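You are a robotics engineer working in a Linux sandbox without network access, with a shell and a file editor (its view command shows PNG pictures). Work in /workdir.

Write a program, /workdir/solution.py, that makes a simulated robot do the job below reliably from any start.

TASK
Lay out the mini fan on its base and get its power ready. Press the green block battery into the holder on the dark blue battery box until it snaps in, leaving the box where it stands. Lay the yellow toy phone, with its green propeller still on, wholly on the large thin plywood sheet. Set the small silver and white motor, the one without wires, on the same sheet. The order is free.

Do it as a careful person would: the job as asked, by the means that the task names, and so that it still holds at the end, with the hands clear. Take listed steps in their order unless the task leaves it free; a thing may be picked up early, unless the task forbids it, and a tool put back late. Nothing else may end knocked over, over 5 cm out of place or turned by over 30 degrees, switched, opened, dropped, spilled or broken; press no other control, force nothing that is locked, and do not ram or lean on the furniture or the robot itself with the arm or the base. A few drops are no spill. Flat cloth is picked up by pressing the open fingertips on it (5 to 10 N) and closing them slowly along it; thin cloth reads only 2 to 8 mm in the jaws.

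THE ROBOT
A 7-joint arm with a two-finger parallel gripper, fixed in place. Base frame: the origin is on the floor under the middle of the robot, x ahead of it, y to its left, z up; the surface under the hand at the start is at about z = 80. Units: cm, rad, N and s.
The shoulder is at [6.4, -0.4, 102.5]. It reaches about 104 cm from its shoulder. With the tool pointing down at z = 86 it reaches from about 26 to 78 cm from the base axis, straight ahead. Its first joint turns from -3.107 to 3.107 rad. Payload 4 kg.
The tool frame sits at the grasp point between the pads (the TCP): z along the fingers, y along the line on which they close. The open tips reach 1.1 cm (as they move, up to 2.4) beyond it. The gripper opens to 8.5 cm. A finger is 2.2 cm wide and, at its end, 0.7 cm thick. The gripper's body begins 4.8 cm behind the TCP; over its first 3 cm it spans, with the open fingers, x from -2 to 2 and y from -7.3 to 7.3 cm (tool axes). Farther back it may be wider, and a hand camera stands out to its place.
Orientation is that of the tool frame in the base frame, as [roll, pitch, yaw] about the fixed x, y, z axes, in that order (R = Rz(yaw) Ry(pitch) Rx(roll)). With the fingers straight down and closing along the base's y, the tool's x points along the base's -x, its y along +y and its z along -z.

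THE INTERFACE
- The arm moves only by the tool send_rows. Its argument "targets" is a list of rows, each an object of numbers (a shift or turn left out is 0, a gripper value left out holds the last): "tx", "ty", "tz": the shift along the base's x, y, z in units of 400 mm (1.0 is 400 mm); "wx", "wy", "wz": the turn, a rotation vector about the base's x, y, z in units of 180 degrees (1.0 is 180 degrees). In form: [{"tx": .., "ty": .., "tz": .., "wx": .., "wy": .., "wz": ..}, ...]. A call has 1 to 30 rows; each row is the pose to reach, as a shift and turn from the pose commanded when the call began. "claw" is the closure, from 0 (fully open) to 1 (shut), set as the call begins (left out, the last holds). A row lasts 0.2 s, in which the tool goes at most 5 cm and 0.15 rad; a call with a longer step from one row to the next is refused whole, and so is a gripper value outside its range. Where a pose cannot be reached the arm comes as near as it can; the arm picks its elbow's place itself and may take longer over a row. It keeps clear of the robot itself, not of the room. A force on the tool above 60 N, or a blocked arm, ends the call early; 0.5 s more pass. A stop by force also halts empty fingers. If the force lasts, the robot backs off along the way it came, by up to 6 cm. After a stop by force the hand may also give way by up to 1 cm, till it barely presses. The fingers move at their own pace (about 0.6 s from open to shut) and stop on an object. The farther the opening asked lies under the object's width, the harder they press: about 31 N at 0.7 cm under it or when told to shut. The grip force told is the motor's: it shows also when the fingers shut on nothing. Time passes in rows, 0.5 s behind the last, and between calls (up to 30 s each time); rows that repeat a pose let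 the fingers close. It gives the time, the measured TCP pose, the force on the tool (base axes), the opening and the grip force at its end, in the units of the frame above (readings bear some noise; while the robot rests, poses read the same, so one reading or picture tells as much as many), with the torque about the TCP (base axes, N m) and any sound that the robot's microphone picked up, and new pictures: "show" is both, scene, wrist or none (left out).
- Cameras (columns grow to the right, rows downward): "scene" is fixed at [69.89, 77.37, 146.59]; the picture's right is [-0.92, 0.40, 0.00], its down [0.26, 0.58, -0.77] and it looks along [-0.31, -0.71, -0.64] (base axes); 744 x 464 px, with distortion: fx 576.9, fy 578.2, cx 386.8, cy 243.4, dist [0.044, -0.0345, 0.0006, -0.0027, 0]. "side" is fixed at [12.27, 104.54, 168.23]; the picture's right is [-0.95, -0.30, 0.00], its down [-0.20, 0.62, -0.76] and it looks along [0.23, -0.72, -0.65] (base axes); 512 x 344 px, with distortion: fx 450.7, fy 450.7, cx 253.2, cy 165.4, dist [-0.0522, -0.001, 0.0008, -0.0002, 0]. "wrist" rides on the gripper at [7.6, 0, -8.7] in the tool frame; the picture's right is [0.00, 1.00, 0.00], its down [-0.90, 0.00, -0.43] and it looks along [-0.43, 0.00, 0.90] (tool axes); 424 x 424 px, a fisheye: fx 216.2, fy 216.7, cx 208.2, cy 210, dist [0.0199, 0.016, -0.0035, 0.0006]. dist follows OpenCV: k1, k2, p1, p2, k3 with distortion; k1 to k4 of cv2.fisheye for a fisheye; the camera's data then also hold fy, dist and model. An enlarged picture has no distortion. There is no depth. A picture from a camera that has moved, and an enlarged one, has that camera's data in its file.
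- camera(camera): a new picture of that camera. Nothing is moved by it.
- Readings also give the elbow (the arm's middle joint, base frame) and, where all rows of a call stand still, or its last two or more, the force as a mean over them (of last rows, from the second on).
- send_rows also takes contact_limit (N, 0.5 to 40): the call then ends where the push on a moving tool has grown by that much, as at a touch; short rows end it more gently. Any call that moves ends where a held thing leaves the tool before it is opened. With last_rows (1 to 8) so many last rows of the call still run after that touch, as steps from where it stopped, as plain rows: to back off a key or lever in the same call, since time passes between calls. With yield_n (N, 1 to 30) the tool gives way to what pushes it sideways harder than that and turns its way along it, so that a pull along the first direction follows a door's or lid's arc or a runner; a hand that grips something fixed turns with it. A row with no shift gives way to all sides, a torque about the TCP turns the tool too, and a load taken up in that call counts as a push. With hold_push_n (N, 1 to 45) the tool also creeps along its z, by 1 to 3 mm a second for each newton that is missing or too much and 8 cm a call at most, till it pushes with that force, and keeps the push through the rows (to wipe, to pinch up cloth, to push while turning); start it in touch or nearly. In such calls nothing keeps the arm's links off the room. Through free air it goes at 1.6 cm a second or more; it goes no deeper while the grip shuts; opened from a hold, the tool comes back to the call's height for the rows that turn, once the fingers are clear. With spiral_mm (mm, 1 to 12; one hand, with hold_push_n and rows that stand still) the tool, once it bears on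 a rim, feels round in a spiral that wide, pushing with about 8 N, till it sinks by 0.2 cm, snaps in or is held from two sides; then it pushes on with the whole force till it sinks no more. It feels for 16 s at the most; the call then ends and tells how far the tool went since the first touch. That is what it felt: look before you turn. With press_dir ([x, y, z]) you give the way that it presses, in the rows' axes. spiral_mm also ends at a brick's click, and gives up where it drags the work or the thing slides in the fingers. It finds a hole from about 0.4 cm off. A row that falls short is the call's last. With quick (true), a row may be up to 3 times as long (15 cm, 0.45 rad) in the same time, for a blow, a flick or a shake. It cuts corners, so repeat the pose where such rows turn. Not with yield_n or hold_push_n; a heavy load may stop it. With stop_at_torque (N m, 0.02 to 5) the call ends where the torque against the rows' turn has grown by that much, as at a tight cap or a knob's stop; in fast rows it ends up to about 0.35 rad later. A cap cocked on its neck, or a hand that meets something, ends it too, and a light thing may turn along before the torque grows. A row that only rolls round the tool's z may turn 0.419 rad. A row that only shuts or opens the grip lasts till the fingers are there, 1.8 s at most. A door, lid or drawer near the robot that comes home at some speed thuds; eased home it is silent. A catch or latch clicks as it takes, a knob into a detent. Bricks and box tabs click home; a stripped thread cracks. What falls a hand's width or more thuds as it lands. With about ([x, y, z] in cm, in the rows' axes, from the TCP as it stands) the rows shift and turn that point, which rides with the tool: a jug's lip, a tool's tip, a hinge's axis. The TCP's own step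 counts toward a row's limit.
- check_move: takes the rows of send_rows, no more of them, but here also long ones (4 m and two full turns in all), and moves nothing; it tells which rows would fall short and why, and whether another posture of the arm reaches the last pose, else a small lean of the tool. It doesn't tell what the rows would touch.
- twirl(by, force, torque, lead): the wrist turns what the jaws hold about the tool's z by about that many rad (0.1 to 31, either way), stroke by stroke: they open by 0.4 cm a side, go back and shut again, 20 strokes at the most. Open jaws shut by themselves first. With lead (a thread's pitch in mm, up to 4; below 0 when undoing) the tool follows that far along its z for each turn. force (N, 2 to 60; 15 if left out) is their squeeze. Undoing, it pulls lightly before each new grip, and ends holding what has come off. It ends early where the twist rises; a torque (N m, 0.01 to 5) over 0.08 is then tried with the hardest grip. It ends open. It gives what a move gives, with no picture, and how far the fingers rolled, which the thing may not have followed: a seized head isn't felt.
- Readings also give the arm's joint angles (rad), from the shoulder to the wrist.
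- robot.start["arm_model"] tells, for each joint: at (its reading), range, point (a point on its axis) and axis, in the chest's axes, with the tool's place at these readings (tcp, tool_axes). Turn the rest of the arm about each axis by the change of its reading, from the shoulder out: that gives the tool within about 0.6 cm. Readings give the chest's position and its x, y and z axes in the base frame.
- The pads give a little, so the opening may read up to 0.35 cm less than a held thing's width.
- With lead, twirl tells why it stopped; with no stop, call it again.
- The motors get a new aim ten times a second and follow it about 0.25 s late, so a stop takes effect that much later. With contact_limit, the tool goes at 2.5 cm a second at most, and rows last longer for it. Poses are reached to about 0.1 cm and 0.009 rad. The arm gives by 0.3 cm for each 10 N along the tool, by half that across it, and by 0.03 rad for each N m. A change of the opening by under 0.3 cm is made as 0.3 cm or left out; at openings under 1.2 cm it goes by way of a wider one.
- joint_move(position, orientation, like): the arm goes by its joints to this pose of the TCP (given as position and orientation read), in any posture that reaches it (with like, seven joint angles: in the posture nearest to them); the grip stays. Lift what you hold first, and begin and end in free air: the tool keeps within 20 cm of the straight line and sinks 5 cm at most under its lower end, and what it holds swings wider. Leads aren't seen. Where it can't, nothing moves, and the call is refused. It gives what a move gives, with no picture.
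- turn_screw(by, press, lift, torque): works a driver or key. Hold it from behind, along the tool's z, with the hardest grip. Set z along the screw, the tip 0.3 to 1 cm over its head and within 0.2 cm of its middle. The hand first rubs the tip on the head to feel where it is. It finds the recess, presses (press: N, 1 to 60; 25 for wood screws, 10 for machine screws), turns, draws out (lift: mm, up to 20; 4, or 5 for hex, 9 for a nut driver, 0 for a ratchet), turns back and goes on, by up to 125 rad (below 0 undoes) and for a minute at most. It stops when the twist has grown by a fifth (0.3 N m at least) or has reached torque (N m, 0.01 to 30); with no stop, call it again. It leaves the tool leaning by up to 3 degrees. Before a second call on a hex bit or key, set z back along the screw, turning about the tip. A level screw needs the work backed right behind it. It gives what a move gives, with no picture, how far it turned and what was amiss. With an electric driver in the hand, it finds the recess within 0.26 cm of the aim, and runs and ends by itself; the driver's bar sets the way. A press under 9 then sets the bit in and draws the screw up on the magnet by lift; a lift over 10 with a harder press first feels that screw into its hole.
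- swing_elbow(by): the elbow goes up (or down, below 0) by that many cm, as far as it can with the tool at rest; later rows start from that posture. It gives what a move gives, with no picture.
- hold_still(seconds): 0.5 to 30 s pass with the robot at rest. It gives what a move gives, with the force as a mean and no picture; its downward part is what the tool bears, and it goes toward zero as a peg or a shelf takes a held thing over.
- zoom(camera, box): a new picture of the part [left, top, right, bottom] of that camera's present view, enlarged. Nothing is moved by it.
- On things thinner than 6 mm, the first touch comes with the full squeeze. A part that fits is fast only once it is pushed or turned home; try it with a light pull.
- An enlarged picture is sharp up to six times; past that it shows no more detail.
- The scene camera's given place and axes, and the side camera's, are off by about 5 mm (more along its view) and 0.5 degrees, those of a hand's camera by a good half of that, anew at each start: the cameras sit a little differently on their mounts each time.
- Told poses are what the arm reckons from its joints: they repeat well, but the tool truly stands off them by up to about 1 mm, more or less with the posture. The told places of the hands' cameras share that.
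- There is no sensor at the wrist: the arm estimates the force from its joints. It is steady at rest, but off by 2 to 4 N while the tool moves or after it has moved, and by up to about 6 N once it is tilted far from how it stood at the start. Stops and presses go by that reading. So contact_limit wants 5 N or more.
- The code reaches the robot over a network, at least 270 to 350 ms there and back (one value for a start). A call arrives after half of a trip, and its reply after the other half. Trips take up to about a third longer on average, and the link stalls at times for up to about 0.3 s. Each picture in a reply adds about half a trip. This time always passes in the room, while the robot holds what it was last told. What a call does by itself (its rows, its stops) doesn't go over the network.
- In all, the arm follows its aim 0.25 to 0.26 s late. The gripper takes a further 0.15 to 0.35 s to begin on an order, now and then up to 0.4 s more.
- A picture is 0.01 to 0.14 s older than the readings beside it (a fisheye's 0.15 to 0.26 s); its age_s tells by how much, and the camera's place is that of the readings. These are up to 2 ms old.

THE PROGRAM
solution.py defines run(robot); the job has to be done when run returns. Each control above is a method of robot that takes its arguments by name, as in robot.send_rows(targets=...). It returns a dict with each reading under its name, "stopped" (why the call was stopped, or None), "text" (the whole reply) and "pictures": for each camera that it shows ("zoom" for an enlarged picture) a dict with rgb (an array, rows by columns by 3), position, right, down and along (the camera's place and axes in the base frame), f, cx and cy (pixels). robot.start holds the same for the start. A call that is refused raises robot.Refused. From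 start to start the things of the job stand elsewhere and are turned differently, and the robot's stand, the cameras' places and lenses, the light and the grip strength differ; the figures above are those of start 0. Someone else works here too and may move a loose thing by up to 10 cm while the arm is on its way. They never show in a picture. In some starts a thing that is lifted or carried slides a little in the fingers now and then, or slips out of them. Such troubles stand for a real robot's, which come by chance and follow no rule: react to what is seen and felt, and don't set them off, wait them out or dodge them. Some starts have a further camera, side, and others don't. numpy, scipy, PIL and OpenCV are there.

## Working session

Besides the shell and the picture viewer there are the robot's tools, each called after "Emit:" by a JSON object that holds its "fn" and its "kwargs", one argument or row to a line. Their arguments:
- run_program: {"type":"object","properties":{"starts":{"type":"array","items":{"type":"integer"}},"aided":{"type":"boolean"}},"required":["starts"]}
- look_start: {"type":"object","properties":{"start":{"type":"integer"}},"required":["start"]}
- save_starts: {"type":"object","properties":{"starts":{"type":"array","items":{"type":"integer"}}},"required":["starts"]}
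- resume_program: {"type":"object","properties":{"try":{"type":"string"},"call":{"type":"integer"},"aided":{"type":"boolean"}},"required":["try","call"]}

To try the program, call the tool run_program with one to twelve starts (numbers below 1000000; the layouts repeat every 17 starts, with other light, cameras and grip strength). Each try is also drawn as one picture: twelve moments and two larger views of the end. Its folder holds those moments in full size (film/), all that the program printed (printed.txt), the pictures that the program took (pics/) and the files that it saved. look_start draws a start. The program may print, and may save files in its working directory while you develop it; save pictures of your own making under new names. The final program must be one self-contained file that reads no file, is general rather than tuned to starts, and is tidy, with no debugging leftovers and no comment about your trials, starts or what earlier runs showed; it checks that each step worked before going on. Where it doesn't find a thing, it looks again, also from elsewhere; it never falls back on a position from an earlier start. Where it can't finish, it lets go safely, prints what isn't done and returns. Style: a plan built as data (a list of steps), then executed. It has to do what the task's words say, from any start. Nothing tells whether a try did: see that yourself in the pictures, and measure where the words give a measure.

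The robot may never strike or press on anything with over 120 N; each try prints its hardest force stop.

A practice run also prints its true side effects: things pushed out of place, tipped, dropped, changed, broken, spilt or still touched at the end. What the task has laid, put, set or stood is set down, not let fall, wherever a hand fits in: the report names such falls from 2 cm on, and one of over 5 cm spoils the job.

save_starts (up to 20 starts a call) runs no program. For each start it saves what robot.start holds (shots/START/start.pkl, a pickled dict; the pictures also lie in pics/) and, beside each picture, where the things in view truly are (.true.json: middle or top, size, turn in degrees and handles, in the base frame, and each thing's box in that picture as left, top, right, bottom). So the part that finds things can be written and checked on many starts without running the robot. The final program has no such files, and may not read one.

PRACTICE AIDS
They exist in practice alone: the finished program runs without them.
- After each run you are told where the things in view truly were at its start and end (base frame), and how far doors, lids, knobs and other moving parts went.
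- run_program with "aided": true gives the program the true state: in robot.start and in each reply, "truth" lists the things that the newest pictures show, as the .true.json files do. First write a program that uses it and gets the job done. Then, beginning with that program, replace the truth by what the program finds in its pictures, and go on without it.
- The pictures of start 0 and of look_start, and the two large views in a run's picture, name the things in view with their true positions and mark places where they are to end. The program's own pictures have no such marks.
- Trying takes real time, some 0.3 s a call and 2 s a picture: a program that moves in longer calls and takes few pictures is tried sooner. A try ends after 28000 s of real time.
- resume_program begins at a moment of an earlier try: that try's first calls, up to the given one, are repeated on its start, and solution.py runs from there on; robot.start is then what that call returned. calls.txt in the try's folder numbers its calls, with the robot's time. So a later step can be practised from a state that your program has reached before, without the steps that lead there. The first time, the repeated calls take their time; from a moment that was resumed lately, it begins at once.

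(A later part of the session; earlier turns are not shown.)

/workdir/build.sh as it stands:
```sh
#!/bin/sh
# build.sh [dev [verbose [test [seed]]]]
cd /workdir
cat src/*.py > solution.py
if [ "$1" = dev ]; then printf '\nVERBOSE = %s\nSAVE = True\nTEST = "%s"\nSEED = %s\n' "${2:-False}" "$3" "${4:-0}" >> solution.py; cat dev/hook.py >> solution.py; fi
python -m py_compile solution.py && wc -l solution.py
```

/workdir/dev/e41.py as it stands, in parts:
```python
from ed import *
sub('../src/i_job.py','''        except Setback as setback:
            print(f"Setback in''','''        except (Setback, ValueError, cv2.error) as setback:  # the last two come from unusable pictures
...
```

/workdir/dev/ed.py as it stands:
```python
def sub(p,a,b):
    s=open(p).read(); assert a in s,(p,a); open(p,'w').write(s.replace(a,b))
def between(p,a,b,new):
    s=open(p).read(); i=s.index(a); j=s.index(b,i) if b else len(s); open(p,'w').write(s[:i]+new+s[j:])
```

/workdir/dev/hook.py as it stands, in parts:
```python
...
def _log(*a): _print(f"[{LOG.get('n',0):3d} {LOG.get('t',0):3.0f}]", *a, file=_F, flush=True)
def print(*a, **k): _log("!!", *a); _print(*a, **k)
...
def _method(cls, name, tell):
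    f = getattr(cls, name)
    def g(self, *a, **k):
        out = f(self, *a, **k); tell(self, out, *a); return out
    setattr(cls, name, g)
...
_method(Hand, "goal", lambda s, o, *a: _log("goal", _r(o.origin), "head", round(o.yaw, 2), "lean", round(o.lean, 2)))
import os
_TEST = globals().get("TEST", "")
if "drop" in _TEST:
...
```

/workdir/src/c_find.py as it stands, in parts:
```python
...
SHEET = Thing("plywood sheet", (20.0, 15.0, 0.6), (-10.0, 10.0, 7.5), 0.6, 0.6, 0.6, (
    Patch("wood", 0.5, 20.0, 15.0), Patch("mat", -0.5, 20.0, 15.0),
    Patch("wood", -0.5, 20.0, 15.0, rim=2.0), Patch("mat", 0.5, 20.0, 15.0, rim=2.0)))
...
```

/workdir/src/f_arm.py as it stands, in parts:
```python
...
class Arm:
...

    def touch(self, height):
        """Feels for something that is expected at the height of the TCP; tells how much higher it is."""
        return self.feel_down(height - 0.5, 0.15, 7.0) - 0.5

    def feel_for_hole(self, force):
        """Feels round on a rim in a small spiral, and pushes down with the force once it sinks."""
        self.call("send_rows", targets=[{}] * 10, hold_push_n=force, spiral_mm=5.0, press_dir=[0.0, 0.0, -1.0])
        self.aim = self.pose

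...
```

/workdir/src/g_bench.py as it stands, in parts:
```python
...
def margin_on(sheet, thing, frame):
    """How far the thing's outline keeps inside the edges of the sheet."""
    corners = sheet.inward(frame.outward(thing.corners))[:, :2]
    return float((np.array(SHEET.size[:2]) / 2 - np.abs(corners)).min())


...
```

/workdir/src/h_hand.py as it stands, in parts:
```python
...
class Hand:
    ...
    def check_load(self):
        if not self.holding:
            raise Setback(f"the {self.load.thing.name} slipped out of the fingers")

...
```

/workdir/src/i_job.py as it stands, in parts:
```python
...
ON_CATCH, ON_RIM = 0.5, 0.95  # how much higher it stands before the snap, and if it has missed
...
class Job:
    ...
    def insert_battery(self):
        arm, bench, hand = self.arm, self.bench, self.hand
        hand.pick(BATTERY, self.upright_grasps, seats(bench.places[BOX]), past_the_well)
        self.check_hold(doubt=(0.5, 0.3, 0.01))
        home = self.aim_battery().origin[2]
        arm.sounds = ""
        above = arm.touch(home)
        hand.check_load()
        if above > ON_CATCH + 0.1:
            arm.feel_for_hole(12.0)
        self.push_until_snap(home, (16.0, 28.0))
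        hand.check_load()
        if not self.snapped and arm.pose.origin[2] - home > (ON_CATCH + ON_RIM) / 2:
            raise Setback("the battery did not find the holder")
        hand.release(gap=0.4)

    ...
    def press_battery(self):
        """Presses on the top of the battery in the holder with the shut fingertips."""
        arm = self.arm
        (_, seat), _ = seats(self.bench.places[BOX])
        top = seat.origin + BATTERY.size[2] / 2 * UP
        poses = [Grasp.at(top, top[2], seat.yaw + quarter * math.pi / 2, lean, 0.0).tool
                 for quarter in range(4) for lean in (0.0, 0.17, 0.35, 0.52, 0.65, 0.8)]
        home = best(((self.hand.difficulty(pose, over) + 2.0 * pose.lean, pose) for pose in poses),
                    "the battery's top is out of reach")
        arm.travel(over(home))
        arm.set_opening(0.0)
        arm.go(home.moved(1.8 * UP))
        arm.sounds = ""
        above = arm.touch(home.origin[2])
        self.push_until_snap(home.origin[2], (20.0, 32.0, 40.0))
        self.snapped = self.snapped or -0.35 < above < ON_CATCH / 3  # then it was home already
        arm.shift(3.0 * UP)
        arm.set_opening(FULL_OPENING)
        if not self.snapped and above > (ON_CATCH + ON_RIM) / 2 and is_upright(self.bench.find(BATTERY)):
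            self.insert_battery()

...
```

View /workdir/runs/016_start10/film.png

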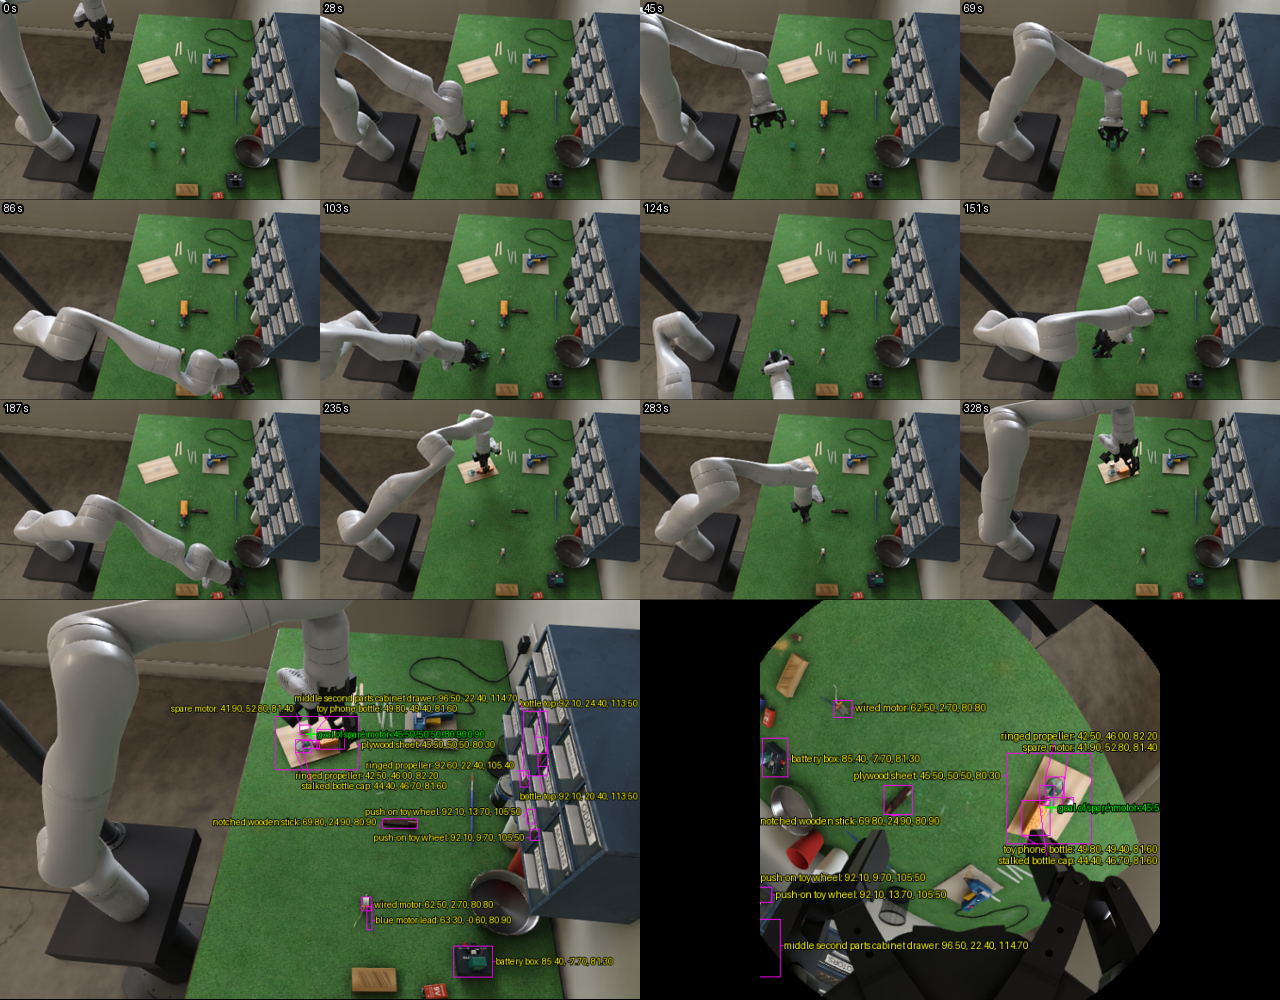

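```bash
cd /workdir/dev && cat > e42.py <<'EOF'
from ed import *
sub('../src/i_job.py','''        above = arm.touch(home)
        hand.check_load()
        if above > ON_CATCH + 0.1:
            arm.feel_for_hole(12.0)
''','''        on_rim = all(arm.touch(home, force) > ON_CATCH + 0.1 for force in (7.0, 12.0))
        hand.check_load()
        if on_rim:
            arm.feel_for_hole(12.0)
''')
sub('../src/i_job.py','arm.touch(home.origin[2])','arm.touch(home.origin[2], 7.0)')
sub('../src/f_arm.py','''    def touch(self, height):''','''    def touch(self, height, force):''')
sub('../src/f_arm.py','height - 0.5, 0.15, 7.0)','height - 0.5, 0.15, force)')
sub('../src/f_arm.py','spiral_mm=5.0','spiral_mm=4.0')
sub('hook.py','import os\n','''def _lies(s, o, th):
    P = s.bench.places
    if o: _log("ON SHEET", th.name, "margin", round(margin_on(P[SHEET], th, P[th]), 2))
_method(Job, "lies_on_sheet", _lies)
import os
''')
EOF
python e42.py; cat > summ.py <<'EOF'
import sys,glob,re,os
for d in sorted(glob.glob(f'/workdir/runs/{sys.argv[1]}_*'),key=lambda d:int(d.split('start')[1])):
    t=open(d+'/log.txt').read().split('\n')
    out=[]
    for i,l in enumerate(t):
        b=l[10:]
        if b.startswith('held'): out.append('h'+b.split()[1])
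        if b.startswith('pushed'): out.append(b)
        if b.startswith('SPIRAL'): out.append('SPIRAL')
        if b.startswith('!!'): out.append('!!'+b.split(': ')[-1][:50])
        if b.startswith('  felt'): out.append('f'+b.split()[1])
        if b.startswith('PICKED'): out.append('P:'+b.split()[2][:3]+re.search(r'lean (\S+)',b)[1])
        if b.startswith('ON SHEET'): out.append('m'+b.split()[-1])
        if 'Traceback' in l: out.append('TRACEBACK')
    print(os.path.basename(d),' '.join(out))
EOF
cd ..; ./build.sh dev False "" 0
```

```text
1427 solution.py
```

Emit:
{"fn": "run_program", "kwargs": {
  "starts": [102,103,104,105,106,107,108,109,110]
}}

```text
start 102: the program ran to its end; ended at 228 s after 118 calls; force stops 0; side effects: none; picture: runs/017_start102/film.png
truly, at the start (base frame, cm): battery box middle [65.3, 6.8, 81.3], turned -160.0 degrees; toy phone bottle middle [56.8, 29.7, 81.0], turned 87.0 degrees; plywood sheet middle [42.2, 36.3, 80.3], turned -111.0 degrees; spare motor middle [42.0, 20.8, 80.8], turned -90.0 degrees
truly, at the end (base frame, cm): battery box middle [65.3, 6.8, 81.3], turned -160.0 degrees; toy phone bottle middle [38.6, 34.9, 81.6], turned -141.0 degrees; plywood sheet middle [42.2, 36.3, 80.3], turned -111.0 degrees; spare motor middle [47.7, 39.9, 81.4], turned 45.0 degrees; notched wooden stick middle [64.8, 29.9, 80.9], turned -90.0 degrees; white spare motor shaft middle [48.3, 41.6, 81.3], turned to -0.0 degrees (shut 0.0, open 360.0); bottle top middle [87.2, 29.3, 113.5], turned -90.0 degrees; stalked bottle cap middle [40.8, 40.6, 81.6], turned -114.0 degrees; ringed propeller middle [41.7, 42.3, 82.2], turned 68.0 degrees; battery box switch middle [64.9, 8.0, 83.0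], slid to 0.0 (shut 0.0, open 0.8); wired motor middle [57.5, 7.7, 80.8], turned 90.0 degrees; ringed propeller middle [87.7, 27.3, 105.4], turned -90.0 degrees; red push-in terminal middle [63.4, 9.4, 80.9], turned to 0.0 degrees (shut 0.0, open 90.0); rechargeable block battery middle [65.7, 5.7, 83.8], turned -160.0 degrees; black push-in terminal middle [65.1, 10.0, 80.9], turned to 0.0 degrees (shut 0.0, open 90.0); push-on toy wheel middle [87.2, 14.6, 105.5], turned -90.0 degrees
truly, parts that move: battery box switch slides from 0 (shut) to 8 (open) mm: -0 at the start, -0 to -0 on the way, 0 at the end; red push-in terminal turns from 0 (shut) to 90 (open) degrees: 0 at the start, 0 to 0 on the way, 0 at the end; black push-in terminal turns from 0 (shut) to 90 (open) degrees: -0 at the start, -0 to -0 on the way, 0 at the end; middle second parts cabinet drawer slides from 0 (shut) to 125 (open) mm: 0 at the start, 0 to 0 on the way, 0 at the end; wired motor shaft turns from 0 (shut) to 360 (open) degrees: 0 at the start, 0 to 0 on the way, 0 at the end; white spare motor shaft turns from 0 (shut) to 360 (open) degrees: -0 at the start, -0 to -0 on the way, -0 at the end; pinwheel pin turns from 0 (shut) to 360 (open) degrees: 0 at the start, 0 to 0.7 on the way, 0.7 at the end; bottom second parts cabinet drawer slides from 0 (shut) to 125 (open) mm: 0 at the start, 0 to 0 on the way, 0 at the end
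Setback in 'set the motor on the sheet': the spare motor is no longer where it was

start 103: the program ran to its end; ended at 194 s after 103 calls; force stops 0; side effects: none; picture: runs/017_start103/film.png
truly, at the start (base frame, cm): battery box middle [69.6, 1.3, 81.3], turned 147.0 degrees; toy phone bottle middle [51.8, 29.7, 81.0], turned 87.0 degrees; plywood sheet middle [31.1, 52.1, 80.3], turned -140.0 degrees; spare motor middle [37.0, 20.8, 80.8], turned -90.0 degrees; wired motor middle [52.5, 7.7, 80.8], turned 90.0 degrees; ringed propeller middle [51.9, 21.6, 81.6], turned -90.0 degrees; push-on toy wheel middle [82.2, 14.6, 105.5], turned -90.0 degrees; push-on toy wheel middle [82.2, 18.6, 105.5], turned -90.0 degrees; rechargeable block battery middle [39.0, 8.0, 82.4], turned -90.0 degrees; stalked bottle cap middle [52.1, 23.6, 81.0], turned 89.0 degrees; medium push-on pulley middle [82.2, 3.9, 105.5], turned -90.0 degrees; aa battery middle [83.7, 8.3, 113.6], turned 0.0 degrees; aa battery middle [83.7, 5.8, 113.6], turned 0.0 degrees; bottle top middle [82.2, 25.3, 113.5], turned -90.0 degrees; aa battery middle [83.7, 3.3, 113.6], turned 0.0 degrees; ringed propeller middle [82.7, 27.3, 105.4], turned -90.0 degrees
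truly, at the end (base frame, cm): battery box middle [69.6, 1.3, 81.3], turned 148.0 degrees; toy phone bottle middle [27.7, 52.7, 81.6], turned -174.0 degrees; plywood sheet middle [31.1, 52.1, 80.3], turned -140.0 degrees; spare motor middle [37.3, 52.4, 81.4], turned -23.0 degrees; bottle top middle [82.2, 25.3, 113.5], turned -90.0 degrees; bottle top middle [82.2, 29.3, 113.5], turned -90.0 degrees; ringed propeller middle [82.7, 27.3, 105.4], turned -90.0 degrees; push-on toy wheel middle [82.2, 18.6, 105.5], turned -90.0 degrees; push-on toy wheel middle [82.2, 14.6, 105.5], turned -90.0 degrees; notched wooden stick middle [59.8, 29.9, 80.9], turned -90.0 degrees; bottle top middle [86.2, 25.3, 113.5], turned -90.0 degrees; bottle top middle [86.2, 29.3, 113.5], turned -90.0 degrees; steel axle middle [85.7, 16.8, 113.0], turned -92.0 degrees; middle second parts cabinet drawer middle [86.5, 27.3, 114.7], slid to 0.0 (shut 0.0, open 12.5); small push-on pulley middle [81.9, 8.1, 105.5], turned -90.0 degrees; bottom second parts cabinet drawer middle [86.5, 27.3, 107.0], slid to 0.0 (shut 0.0, open 12.5)
truly, parts that move: middle second parts cabinet drawer slides from 0 (shut) to 125 (open) mm: 0 at the start, 0 to 0 on the way, 0 at the end; bottom second parts cabinet drawer slides from 0 (shut) to 125 (open) mm: 0 at the start, 0 to 0 on the way, 0 at the end; battery box switch slides from 0 (shut) to 8 (open) mm: -0 at the start, -0 to -0 on the way, 0 at the end; red push-in terminal turns from 0 (shut) to 90 (open) degrees: -0 at the start, -0 to -0 on the way, 0 at the end; black push-in terminal turns from 0 (shut) to 90 (open) degrees: 0 at the start, 0 to 0 on the way, 0 at the end; white spare motor shaft turns from 0 (shut) to 360 (open) degrees: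 -0 at the start, -0 to -0 on the way, 0 at the end; bottom left parts cabinet drawer slides from 0 (shut) to 125 (open) mm: 0 at the start, 0 to 0 on the way, 0 at the end; pinwheel pin turns from 0 (shut) to 360 (open) degrees: 0 at the start, 0 to 0.2 on the way, 0.2 at the end

start 104: the program ran to its end; ended at 203 s after 105 calls; force stops 0; side effects: none; picture: runs/017_start104/film.png
truly, at the start (base frame, cm): battery box middle [64.4, 1.7, 81.3], turned -8.0 degrees; toy phone bottle middle [56.8, 29.7, 81.0], turned 87.0 degrees; plywood sheet middle [42.7, 45.6, 80.3], turned 97.0 degrees; spare motor middle [42.0, 20.8, 80.8], turned -90.0 degrees; rechargeable block battery middle [44.0, 8.0, 82.4], turned -90.0 degrees; ringed propeller middle [56.9, 21.6, 81.6], turned -90.0 degrees; stalked bottle cap middle [57.1, 23.6, 81.0], turned 89.0 degrees; wired motor middle [57.5, 7.7, 80.8], turned 90.0 degrees; white motor lead middle [56.4, 4.7, 80.9]; blue motor lead middle [58.3, 4.4, 80.9]; notched wooden stick middle [64.8, 29.9, 80.9], turned -90.0 degrees; battery box switch middle [64.2, 0.5, 83.0], slid to -0.0 (shut 0.0, open 0.8); black push-in terminal middle [63.1, -1.2, 80.9], turned to 0.0 degrees (shut 0.0, open 90.0); red push-in terminal middle [64.9, -1.5, 80.9], turned to 0.0 degrees (shut 0.0, open 90.0)
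truly, at the end (base frame, cm): battery box middle [64.5, 1.7, 81.3], turned -9.0 degrees; toy phone bottle middle [45.2, 48.4, 81.6], turned 68.0 degrees; plywood sheet middle [42.7, 45.6, 80.3], turned 97.0 degrees; spare motor middle [39.6, 40.0, 81.4], turned -106.0 degrees; ringed propeller middle [46.1, 40.4, 82.2], turned -83.0 degrees; notched wooden stick middle [64.8, 29.9, 80.9], turned -90.0 degrees; bottle top middle [87.2, 29.3, 113.5], turned -90.0 degrees; white spare motor shaft middle [39.9, 38.1, 81.3], turned to 0.0 degrees (shut 0.0, open 360.0); wired motor middle [57.5, 7.7, 80.8], turned 90.0 degrees; stalked bottle cap middle [46.0, 42.4, 81.6], turned 95.0 degrees; ringed propeller middle [87.7, 27.3, 105.4], turned -90.0 degrees; push-on toy wheel middle [87.2, 14.6, 105.5], turned -90.0 degrees; white motor lead middle [56.4, 4.7, 80.9]; blue motor lead middle [58.3, 4.4, 80.9]; rechargeable block battery middle [64.6, 2.9, 83.8], turned 172.0 degrees; small push-on pulley middle [86.9, 8.1, 105.5], turned -90.0 degrees
truly, parts that move: battery box switch slides from 0 (shut) to 8 (open) mm: -0 at the start, -0.1 to -0 on the way, -0 at the end; black push-in terminal turns from 0 (shut) to 90 (open) degrees: 0 at the start, 0 to 0 on the way, 0 at the end; red push-in terminal turns from 0 (shut) to 90 (open) degrees: 0 at the start, 0 to 0 on the way, 0 at the end; middle second parts cabinet drawer slides from 0 (shut) to 125 (open) mm: 0 at the start, 0 to 0 on the way, 0 at the end; bottom second parts cabinet drawer slides from 0 (shut) to 125 (open) mm: 0 at the start, 0 to 0 on the way, 0 at the end; wired motor shaft turns from 0 (shut) to 360 (open) degrees: 0 at the start, 0 to 0 on the way, 0 at the end; glue gun trigger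 slides from 0 (shut) to 12 (open) mm: -0 at the start, -0 to -0 on the way, -0 at the end; bottom left parts cabinet drawer slides from 0 (shut) to 125 (open) mm: 0 at the start, 0 to 0 on the way, 0 at the end

start 105: the program ran to its end; ended at 203 s after 105 calls; force stops 0; side effects: none; picture: runs/017_start105/film.png
truly, at the start (base frame, cm): battery box middle [73.9, 3.6, 81.3], turned 119.0 degrees; toy phone bottle middle [61.8, 29.7, 81.0], turned 87.0 degrees; plywood sheet middle [46.9, 55.5, 80.3], turned -17.0 degrees; spare motor middle [47.0, 20.8, 80.8], turned -90.0 degrees; rechargeable block battery middle [49.0, 8.0, 82.4], turned -90.0 degrees; wood offcut middle [58.0, -14.0, 80.5], turned -75.0 degrees; sawn pine block middle [65.0, -8.5, 81.0], turned 5.0 degrees; wood offcut middle [56.5, -23.0, 80.5], turned -35.0 degrees; wired motor middle [62.5, 7.7, 80.8], turned 90.0 degrees; wood offcut middle [67.5, -22.0, 80.4], turned 5.0 degrees; battery box switch middle [75.0, 4.3, 83.0], slid to -0.0 (shut 0.0, open 0.8); sanding block middle [61.0, -33.0, 81.5], turned -10.0 degrees; ringed propeller middle [61.9, 21.6, 81.6], turned -90.0 degrees; rechargeable block battery middle [77.3, -9.5, 80.8], turned -78.0 degrees; red push-in terminal middle [76.2, 6.0, 80.9], turned to -0.0 degrees (shut 0.0, open 90.0); rechargeable block battery middle [76.9, -14.8, 80.8], turned -98.0 degrees
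truly, at the end (base frame, cm): battery box middle [73.9, 3.6, 81.3], turned 120.0 degrees; toy phone bottle middle [43.0, 53.9, 81.6], turned -42.0 degrees; plywood sheet middle [46.9, 55.5, 80.3], turned -17.0 degrees; spare motor middle [43.3, 60.6, 81.4], turned 161.0 degrees; notched wooden stick middle [69.8, 29.9, 80.9], turned -90.0 degrees; wired motor middle [62.5, 7.7, 80.8], turned 90.0 degrees; ringed propeller middle [50.6, 51.2, 82.2], turned -20.0 degrees; bottle top middle [92.2, 29.3, 113.5], turned -90.0 degrees; stalked bottle cap middle [48.8, 52.0, 81.6], turned 159.0 degrees; ringed propeller middle [92.7, 27.3, 105.4], turned -90.0 degrees; rechargeable block battery middle [72.9, 3.1, 83.8], turned -61.0 degrees; push-on toy wheel middle [92.2, 14.6, 105.5], turned -90.0 degrees; battery box switch middle [75.0, 4.3, 83.0], slid to -0.0 (shut 0.0, open 0.8); red push-in terminal middle [76.2, 6.0, 80.9], turned to 0.0 degrees (shut 0.0, open 90.0); small push-on pulley middle [91.9, 8.1, 105.5], turned -90.0 degrees; steel axle middle [95.7, 16.8, 113.0], turned -92.0 degrees
truly, parts that move: battery box switch slides from 0 (shut) to 8 (open) mm: -0 at the start, -0 to -0 on the way, -0 at the end; red push-in terminal turns from 0 (shut) to 90 (open) degrees: -0 at the start, -0 to -0 on the way, 0 at the end; black push-in terminal turns from 0 (shut) to 90 (open) degrees: -0 at the start, -0 to -0 on the way, 0 at the end; middle second parts cabinet drawer slides from 0 (shut) to 125 (open) mm: 0 at the start, 0 to 0 on the way, 0 at the end; bottom second parts cabinet drawer slides from 0 (shut) to 125 (open) mm: 0 at the start, 0 to 0 on the way, 0 at the end; glue gun trigger slides from 0 (shut) to 12 (open) mm: -0 at the start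, -0 to -0 on the way, -0 at the end; pinwheel pin turns from 0 (shut) to 360 (open) degrees: 0 at the start, -0.1 to 0 on the way, -0.1 at the end; white spare motor shaft turns from 0 (shut) to 360 (open) degrees: -0 at the start, -0 to -0 on the way, 0 at the end
Setback in 'survey the bench and calibrate the camera': joint_move was refused: it found no way there; nothing moved

start 106: the program ran to its end; ended at 222 s after 120 calls; force stops 0; side effects: none; picture: runs/017_start106/film.png
truly, at the start (base frame, cm): battery box middle [61.6, 6.9, 81.3], turned 130.0 degrees; toy phone bottle middle [51.8, 29.7, 81.0], turned 87.0 degrees; plywood sheet middle [26.3, 53.7, 80.3], turned -53.0 degrees; spare motor middle [37.0, 20.8, 80.8], turned -90.0 degrees; stalked bottle cap middle [52.1, 23.6, 81.0], turned 89.0 degrees; ringed propeller middle [51.9, 21.7, 81.6], turned -90.0 degrees; rechargeable block battery middle [39.0, 8.0, 82.4], turned -90.0 degrees; notched wooden stick middle [59.8, 29.9, 80.9], turned -90.0 degrees; wired motor middle [52.5, 7.7, 80.8], turned 90.0 degrees; white motor lead middle [51.4, 4.8, 80.9]; blue motor lead middle [53.3, 4.4, 80.9]; battery box switch middle [62.6, 7.8, 83.0], slid to -0.0 (shut 0.0, open 0.8); red push-in terminal middle [63.4, 9.6, 80.9], turned to 0.0 degrees (shut 0.0, open 90.0)
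truly, at the end (base frame, cm): battery box middle [61.6, 6.9, 81.3], turned 130.0 degrees; toy phone bottle middle [26.5, 58.0, 81.6], turned -117.0 degrees; plywood sheet middle [26.3, 53.7, 80.3], turned -53.0 degrees; spare motor middle [20.4, 55.2, 81.4], turned 63.0 degrees; bottle top middle [82.1, 25.4, 113.5], turned -90.0 degrees; bottle top middle [82.1, 29.4, 113.5], turned -90.0 degrees; ringed propeller middle [82.6, 27.4, 105.4], turned -90.0 degrees; push-on toy wheel middle [82.1, 18.7, 105.5], turned -90.0 degrees; push-on toy wheel middle [82.1, 14.7, 105.5], turned -90.0 degrees; notched wooden stick middle [59.8, 29.9, 80.9], turned -90.0 degrees; steel axle middle [85.6, 18.9, 113.0], turned 90.0 degrees; bottle top middle [86.1, 29.4, 113.5], turned -90.0 degrees; steel axle middle [85.6, 16.9, 113.0], turned -92.0 degrees; middle second parts cabinet drawer middle [86.5, 27.4, 114.7], slid to 0.0 (shut 0.0, open 12.5); bottom second parts cabinet drawer middle [86.5, 27.4, 107.0], slid to 0.0 (shut 0.0, open 12.5); small push-on pulley middle [81.8, 8.2, 105.5], turned -90.0 degrees
truly, parts that move: battery box switch slides from 0 (shut) to 8 (open) mm: -0 at the start, -0 to -0 on the way, 0 at the end; red push-in terminal turns from 0 (shut) to 90 (open) degrees: 0 at the start, 0 to 0 on the way, 0 at the end; middle right parts cabinet drawer slides from 0 (shut) to 125 (open) mm: 0 at the start, 0 to 0 on the way, 0 at the end; middle second parts cabinet drawer slides from 0 (shut) to 125 (open) mm: 0 at the start, 0 to 0 on the way, 0 at the end; bottom second parts cabinet drawer slides from 0 (shut) to 125 (open) mm: 0 at the start, 0 to 0 on the way, 0 at the end; black push-in terminal turns from 0 (shut) to 90 (open) degrees: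 0 at the start, 0 to 0 on the way, 0 at the end; white spare motor shaft turns from 0 (shut) to 360 (open) degrees: -0 at the start, -0 to -0 on the way, -0 at the end; wired motor shaft turns from 0 (shut) to 360 (open) degrees: 0 at the start, 0 to 0 on the way, 0 at the end
Setback in 'set the motor on the sheet': stopped in row 10: the held thing left the tool; the commanded pose is now the measured one

start 107: the program ran to its end; ended at 194 s after 102 calls; force stops 0; side effects: none; picture: runs/017_start107/film.png
truly, at the start (base frame, cm): battery box middle [69.7, 6.8, 81.3], turned 89.0 degrees; toy phone bottle middle [51.8, 34.7, 81.0], turned 87.0 degrees; plywood sheet middle [26.2, 52.3, 80.3], turned -23.0 degrees; spare motor middle [37.0, 25.8, 80.8], turned -90.0 degrees; rechargeable block battery middle [39.0, 13.0, 82.4], turned -90.0 degrees; ringed propeller middle [51.9, 26.7, 81.6], turned -90.0 degrees; stalked bottle cap middle [52.1, 28.6, 81.0], turned 89.0 degrees; wired motor middle [52.5, 12.7, 80.8], turned 90.0 degrees; notched wooden stick middle [59.8, 34.9, 80.9], turned -90.0 degrees; blue motor lead middle [53.3, 9.4, 80.9]
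truly, at the end (base frame, cm): battery box middle [69.8, 6.7, 81.3], turned 89.0 degrees; toy phone bottle middle [22.1, 51.0, 81.6], turned -90.0 degrees; plywood sheet middle [26.2, 52.3, 80.3], turned -23.0 degrees; spare motor middle [23.3, 57.6, 81.4], turned 89.0 degrees; bottle top middle [82.1, 30.4, 113.5], turned -90.0 degrees; push-on toy wheel middle [82.1, 23.7, 105.5], turned -90.0 degrees; bottle top middle [82.1, 34.4, 113.5], turned -90.0 degrees; ringed propeller middle [82.6, 32.4, 105.4], turned -90.0 degrees; small push-on pulley middle [81.8, 13.2, 105.5], turned -90.0 degrees; wired motor middle [52.5, 12.7, 80.8], turned 90.0 degrees; aa battery middle [83.7, 13.3, 113.6], turned 0.0 degrees; notched wooden stick middle [59.8, 34.9, 80.9], turned -90.0 degrees; bottle top middle [86.1, 30.4, 113.5], turned -90.0 degrees; aa battery middle [83.7, 10.8, 113.6], turned 0.0 degrees; middle third parts cabinet drawer middle [86.5, 21.7, 114.7], slid to 0.0 (shut 0.0, open 12.5); medium push-on pulley middle [82.1, 8.9, 105.5], turned -90.0 degrees
truly, parts that move: battery box switch slides from 0 (shut) to 8 (open) mm: -0 at the start, -0 to -0 on the way, 0 at the end; bottom right parts cabinet drawer slides from 0 (shut) to 125 (open) mm: 0 at the start, 0 to 0 on the way, 0 at the end; red push-in terminal turns from 0 (shut) to 90 (open) degrees: -0 at the start, -0 to -0 on the way, 0 at the end; black push-in terminal turns from 0 (shut) to 90 (open) degrees: -0 at the start, -0 to -0 on the way, 0 at the end; bottom second parts cabinet drawer slides from 0 (shut) to 125 (open) mm: 0 at the start, 0 to 0 on the way, 0 at the end; pinwheel pin turns from 0 (shut) to 360 (open) degrees: 0 at the start, -0.1 to 0 on the way, -0.1 at the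 end; white spare motor shaft turns from 0 (shut) to 360 (open) degrees: -0 at the start, -0 to -0 on the way, 0 at the end; middle third parts cabinet drawer slides from 0 (shut) to 125 (open) mm: 0 at the start, 0 to 0 on the way, 0 at the end

start 108: the program ran to its end; ended at 214 s after 104 calls; force stops 0; side effects: none; picture: runs/017_start108/film.png
truly, at the start (base frame, cm): battery box middle [51.0, 3.4, 81.3], turned -3.0 degrees; toy phone bottle middle [56.8, 34.7, 81.0], turned 87.0 degrees; plywood sheet middle [32.4, 68.9, 80.3], turned -57.0 degrees; spare motor middle [42.0, 25.8, 80.8], turned -90.0 degrees; rechargeable block battery middle [44.0, 13.0, 82.4], turned -90.0 degrees; ringed propeller middle [56.9, 26.6, 81.6], turned -90.0 degrees; stalked bottle cap middle [57.1, 28.6, 81.0], turned 89.0 degrees; wired motor middle [57.5, 12.7, 80.8], turned 90.0 degrees; notched wooden stick middle [64.8, 34.9, 80.9], turned -90.0 degrees
truly, at the end (base frame, cm): battery box middle [51.1, 3.4, 81.3], turned -3.0 degrees; toy phone bottle middle [32.0, 64.5, 81.6], turned -128.0 degrees; plywood sheet middle [32.4, 68.9, 80.3], turned -57.0 degrees; spare motor middle [38.3, 66.8, 81.4], turned 51.0 degrees; wired motor middle [57.5, 12.7, 80.8], turned 90.0 degrees; rechargeable block battery middle [51.1, 4.6, 83.8], turned 177.0 degrees; notched wooden stick middle [64.8, 34.9, 80.9], turned -90.0 degrees; bottle top middle [87.2, 30.3, 113.5], turned -90.0 degrees; push-on toy wheel middle [87.2, 23.6, 105.5], turned -90.0 degrees; push-on toy wheel middle [87.2, 19.6, 105.5], turned -90.0 degrees; bottle top middle [87.2, 34.3, 113.5], turned -90.0 degrees; battery box switch middle [51.0, 2.1, 83.0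], slid to -0.0 (shut 0.0, open 0.8); ringed propeller middle [87.7, 32.3, 105.4], turned -90.0 degrees; small push-on pulley middle [86.9, 13.1, 105.5], turned -90.0 degrees; aa battery middle [88.7, 13.3, 113.6], turned 0.0 degrees; medium push-on pulley middle [87.2, 8.9, 105.5], turned -90.0 degrees
truly, parts that move: battery box switch slides from 0 (shut) to 8 (open) mm: -0 at the start, -0 to -0 on the way, -0 at the end; black push-in terminal turns from 0 (shut) to 90 (open) degrees: 0 at the start, 0 to 0 on the way, 0 at the end; red push-in terminal turns from 0 (shut) to 90 (open) degrees: 0 at the start, 0 to 0 on the way, 0 at the end; pinwheel pin turns from 0 (shut) to 360 (open) degrees: 0 at the start, -0.1 to 0 on the way, -0.1 at the end; glue gun trigger slides from 0 (shut) to 12 (open) mm: -0 at the start, -0 to -0 on the way, -0 at the end; white spare motor shaft turns from 0 (shut) to 360 (open) degrees: -0 at the start, -0 to -0 on the way, -0 at the end; bottom second parts cabinet drawer slides from 0 (shut) to 125 (open) mm: 0 at the start, 0 to 0 on the way, 0 at the end

start 109: the program ran to its end; ended at 204 s after 104 calls; force stops 0; side effects: none; picture: runs/017_start109/film.png
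truly, at the start (base frame, cm): battery box middle [70.6, 8.1, 81.3], turned -95.0 degrees; toy phone bottle middle [56.8, 34.7, 81.0], turned 87.0 degrees; plywood sheet middle [33.7, 62.5, 80.3], turned 154.0 degrees; spare motor middle [42.0, 25.8, 80.8], turned -90.0 degrees; rechargeable block battery middle [44.0, 13.0, 82.4], turned -90.0 degrees; ringed propeller middle [56.9, 26.6, 81.6], turned -90.0 degrees; stalked bottle cap middle [57.1, 28.6, 81.0], turned 89.0 degrees; wired motor middle [57.5, 12.7, 80.8], turned 90.0 degrees; notched wooden stick middle [64.8, 34.9, 80.9], turned -90.0 degrees
truly, at the end (base frame, cm): battery box middle [70.6, 8.1, 81.3], turned -95.0 degrees; toy phone bottle middle [29.7, 61.5, 81.6], turned -138.0 degrees; plywood sheet middle [33.7, 62.5, 80.3], turned 154.0 degrees; spare motor middle [37.6, 64.8, 81.4], turned 46.0 degrees; wired motor middle [57.5, 12.7, 80.8], turned 90.0 degrees; notched wooden stick middle [64.8, 34.9, 80.9], turned -90.0 degrees; bottle top middle [87.2, 30.3, 113.5], turned -90.0 degrees; push-on toy wheel middle [87.2, 23.6, 105.5], turned -90.0 degrees; push-on toy wheel middle [87.2, 19.6, 105.5], turned -90.0 degrees; bottle top middle [87.2, 34.3, 113.5], turned -90.0 degrees; ringed propeller middle [87.7, 32.3, 105.4], turned -90.0 degrees; small push-on pulley middle [86.9, 13.1, 105.5], turned -90.0 degrees; rechargeable block battery middle [71.8, 8.0, 83.8], turned -95.0 degrees; aa battery middle [88.7, 13.3, 113.6], turned 0.0 degrees; medium push-on pulley middle [87.2, 8.9, 105.5], turned -90.0 degrees; aa battery middle [88.7, 10.8, 113.6], turned 0.0 degrees
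truly, parts that move: red push-in terminal turns from 0 (shut) to 90 (open) degrees: 0 at the start, 0 to 0 on the way, 0 at the end; black push-in terminal turns from 0 (shut) to 90 (open) degrees: 0 at the start, 0 to 0 on the way, 0 at the end; battery box switch slides from 0 (shut) to 8 (open) mm: -0 at the start, -0 to -0 on the way, -0 at the end; pinwheel pin turns from 0 (shut) to 360 (open) degrees: 0 at the start, 0 to 0.2 on the way, -0 at the end; wired motor shaft turns from 0 (shut) to 360 (open) degrees: 0 at the start, 0 to 0 on the way, 0 at the end; glue gun trigger slides from 0 (shut) to 12 (open) mm: -0 at the start, -0 to -0 on the way, -0 at the end; white spare motor shaft turns from 0 (shut) to 360 (open) degrees: -0 at the start, -0 to -0 on the way, -0 at the end

start 110: the program ran to its end; ended at 220 s after 116 calls; force stops 0; side effects: none; picture: runs/017_start110/film.png
truly, at the start (base frame, cm): battery box middle [55.2, 2.8, 81.3], turned -74.0 degrees; toy phone bottle middle [61.8, 24.7, 81.0], turned 87.0 degrees; plywood sheet middle [35.7, 38.1, 80.3], turned -78.0 degrees; spare motor middle [47.0, 15.8, 80.8], turned -90.0 degrees; stalked bottle cap middle [62.1, 18.6, 81.0], turned 89.0 degrees; ringed propeller middle [61.9, 16.6, 81.6], turned -90.0 degrees; rechargeable block battery middle [49.0, 3.0, 82.4], turned -90.0 degrees; notched wooden stick middle [69.8, 24.9, 80.9], turned -90.0 degrees; battery box switch middle [53.9, 2.4, 83.0], slid to -0.0 (shut 0.0, open 0.8); black push-in terminal middle [51.9, 2.8, 80.9], turned to -0.0 degrees (shut 0.0, open 90.0); red push-in terminal middle [52.4, 1.1, 80.9], turned to 0.0 degrees (shut 0.0, open 90.0); wired motor middle [62.5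, 2.7, 80.8], turned 90.0 degrees; white motor lead middle [61.4, -0.3, 80.9]; blue motor lead middle [63.3, -0.6, 80.9]
truly, at the end (base frame, cm): battery box middle [55.2, 2.8, 81.3], turned -74.0 degrees; toy phone bottle middle [37.8, 42.1, 81.6], turned -141.0 degrees; plywood sheet middle [35.7, 38.1, 80.3], turned -78.0 degrees; spare motor middle [31.2, 42.5, 81.4], turned 41.0 degrees; ringed propeller middle [39.2, 34.1, 82.2], turned -80.0 degrees; stalked bottle cap middle [39.0, 36.1, 81.6], turned 106.0 degrees; rechargeable block battery middle [56.3, 3.1, 83.8], turned -74.0 degrees; notched wooden stick middle [69.8, 24.9, 80.9], turned -90.0 degrees; battery box switch middle [54.0, 2.5, 83.0], slid to 0.0 (shut 0.0, open 0.8); black push-in terminal middle [52.0, 2.8, 80.9], turned to 0.0 degrees (shut 0.0, open 90.0); red push-in terminal middle [52.4, 1.1, 80.9], turned to 0.0 degrees (shut 0.0, open 90.0); wired motor middle [62.5, 2.7, 80.8], turned 90.0 degrees; bottle top middle [92.2, 24.3, 113.5], turned -90.0 degrees; bottle top middle [92.2, 20.3, 113.5], turned -90.0 degrees; white motor lead middle [61.4, -0.3, 80.9]; ringed propeller middle [92.7, 22.3, 105.4], turned -90.0 degrees
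truly, parts that move: battery box switch slides from 0 (shut) to 8 (open) mm: -0 at the start, -0 to -0 on the way, 0 at the end; black push-in terminal turns from 0 (shut) to 90 (open) degrees: -0 at the start, -0 to -0 on the way, 0 at the end; red push-in terminal turns from 0 (shut) to 90 (open) degrees: 0 at the start, 0 to 0 on the way, 0 at the end; wired motor shaft turns from 0 (shut) to 360 (open) degrees: 0 at the start, 0 to 0 on the way, 0 at the end; white spare motor shaft turns from 0 (shut) to 360 (open) degrees: -0 at the start, -0 to -0 on the way, 0 at the end; pinwheel pin turns from 0 (shut) to 360 (open) degrees: 0 at the start, 0 to 0.2 on the way, 0.2 at the end
Setback in 'set the motor on the sheet': the spare motor is no longer where it was
```

```bash
cd /workdir && python dev/summ.py 017; head -8 runs/017_start105/log.txt | cut -c1-200; head -8 runs/017_start105/calls.txt | cut -c1-250; sed -n '/PICKED spare/,$p' runs/017_start106/log.txt | cut -c1-170 | head -24
```

```text
017_start102 f-0.05 P:bat-0.0 h0.99 h0.99 f0.99 f1.16 f1.05 pushed True -0.09 f-0.06 P:pho-0.0 f0.9 m2.31 !!the spare motor is no longer where it was f0.01 P:mot-0.0 f0.93 m2.49 m2.23 m2.49
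017_start103 f-0.04 P:bat0.35 h0.99 h0.98 f1.08 f0.79 pushed True 0.01 f-0.1 P:pho-0.0 f0.91 m1.96 f-0.06 P:mot0.0 f0.92 m2.78 m1.95 m2.74
017_start104 f-0.08 P:bat0.0 h0.98 h0.98 f0.86 f0.62 pushed True -0.16 f-0.09 P:pho0.0 f0.92 m2.15 f-0.01 P:mot0.0 f0.92 m2.49 m1.9 m2.45
017_start105 !!it found no way there; nothing moved f-0.05 P:bat-0.0 h0.99 h0.99 f1.38 f1.04 f1.17 pushed True 0.39 f0.01 P:pho-0.0 f0.91 m1.78 f-0.01 P:mot-0.17 f0.92 m2.26 m1.86 m2.22
017_start106 f0.02 P:bat0.0 h0.99 h0.99 f0.9 f0.64 pushed True -0.14 f-0.04 P:pho0.0 f0.92 m1.83 f-0.06 P:mot-0.0 !!the held thing left the tool; the commanded pose i f-0.03 P:mot0.0 f0.94 m2.69 m1.89 m2.79
017_start107 f0.05 P:bat-0.0 h0.99 h0.99 f1.16 f0.52 pushed True 0.02 f0.01 P:pho0.0 f0.88 m1.73 f-0.01 P:mot-0.0 f0.91 m1.99 m1.79 m2.05
017_start108 f-0.04 P:bat-0.0 h0.99 h0.98 f1.13 f0.83 f0.91 pushed True 0.13 f-0.01 P:pho0.17 f0.89 m1.6 f-0.01 P:mot-0.35 f0.94 m2.06 m1.71 m2.09
017_start109 f-0.03 P:bat-0.17 h0.98 h0.98 f0.88 f0.98 f0.95 pushed True -0.19 f-0.01 P:pho0.0 f0.93 m1.9 f-0.05 P:mot-0.17 f0.9 m2.22 m1.89 m2.19
017_start110 f0.01 P:bat0.0 h0.99 h0.99 f1.36 f1.02 f1.15 pushed True 0.37 f0.09 P:pho-0.0 f0.91 m1.77 !!the spare motor is no longer where it was f-0.02 P:mot0.0 f0.91 m2.32 m1.74 m2.32
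[  1   0] !! Setback in 'survey the bench and calibrate the camera': joint_move was refused: it found no way there; nothing moved
[ 22  50] calib [0.152, -0.025, -0.141, 0.003, -0.002, 0.001] 80.02 back 103.5
[ 24  54] fit battery box 0.65 [73.9, 3.7, 82.6] 2.08 
[ 24  54] in holder False
[ 26  59] fit battery 0.97 [49.0, 8.1, 82.6] upright 
[ 28  61] fit battery 0.96 [49.0, 8.1, 82.6] upright 
[ 30  63] fit battery 0.96 [49.0, 8.1, 82.6] upright 
[ 33  70]   felt -0.05 z 84.72 F [-0.0, -1.0, 1.0] 
1 1.6 s send_rows
2 3.0 s send_rows
3 18.9 s joint_move
4 20.0 s send_rows
5 20.4 s camera
6 23.6 s send_rows
7 24.0 s camera
8 27.3 s send_rows
[ 80 157] PICKED spare motor [36.99, 20.78, 82.74] head -1.57 lean -0.0 w 1.98 F 39.6
[ 80 157] goal [23.27, 51.29, 83.34] head -0.92 lean -0.0
[ 82 161]    rows 14 [27.39, 41.99, 86.33] F [-1.0, -0.0, -0.0] w 0.0  stopped in row 10: the held thing left the tool; the commanded pose is now the measured one
[ 82 161] !! Setback in 'set the motor on the sheet': stopped in row 10: the held thing left the tool; the commanded pose is now the measured one
[ 86 166] fit plywood sheet 0.85 [26.3, 53.7, 80.7] 2.23 
[ 86 166] fit spare motor 0.29 [16.1, 59.6, 81.5] 1.8 
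[ 88 169] fit spare motor 0.73 [28.5, 38.5, 81.5] -1.46 
[ 88 169] fit spare motor 0.47 [28.8, 38.4, 81.5] -0.79 
[ 90 172] fit spare motor 0.92 [28.8, 38.1, 80.9] -1.2 
[ 92 174] fit spare motor 0.93 [28.8, 38.1, 80.9] -1.21 
[ 94 176] fit spare motor 0.92 [28.7, 38.2, 80.9] -1.21 
[ 97 182]   felt -0.03 z 82.73 F [-1.0, -0.0, 0.0] 
[ 98 184] PICKED spare motor [28.79, 38.07, 82.77] head -1.21 lean 0.0 w 1.98 F 39.8
[ 98 184] goal [20.28, 55.27, 83.37] head -0.92 lean 0.0
[103 193]   felt 0.94 z 83.41 F [-2.0, 0.0, 0.0] stop
[108 200] fit plywood sheet 0.84 [26.3, 53.7, 80.7] 2.23 
[108 200] fit spare motor 0.79 [20.3, 55.2, 81.5] -1.0 
[110 203] fit spare motor 0.93 [20.3, 55.2, 81.5] -0.93 
[110 203] fit spare motor 0.84 [20.3, 55.2, 81.5] -0.94 
[110 203] ON SHEET spare motor margin 2.69
[112 205] fit plywood sheet 0.84 [26.2, 53.7, 80.7] 2.23 
[112 205] fit toy phone 0.88 [26.1, 58.6, 81.7] -0.92 
[114 208] fit toy phone 0.88 [26.2, 58.5, 81.7] -0.92 
[114 208] ON SHEET toy phone margin 1.89
```

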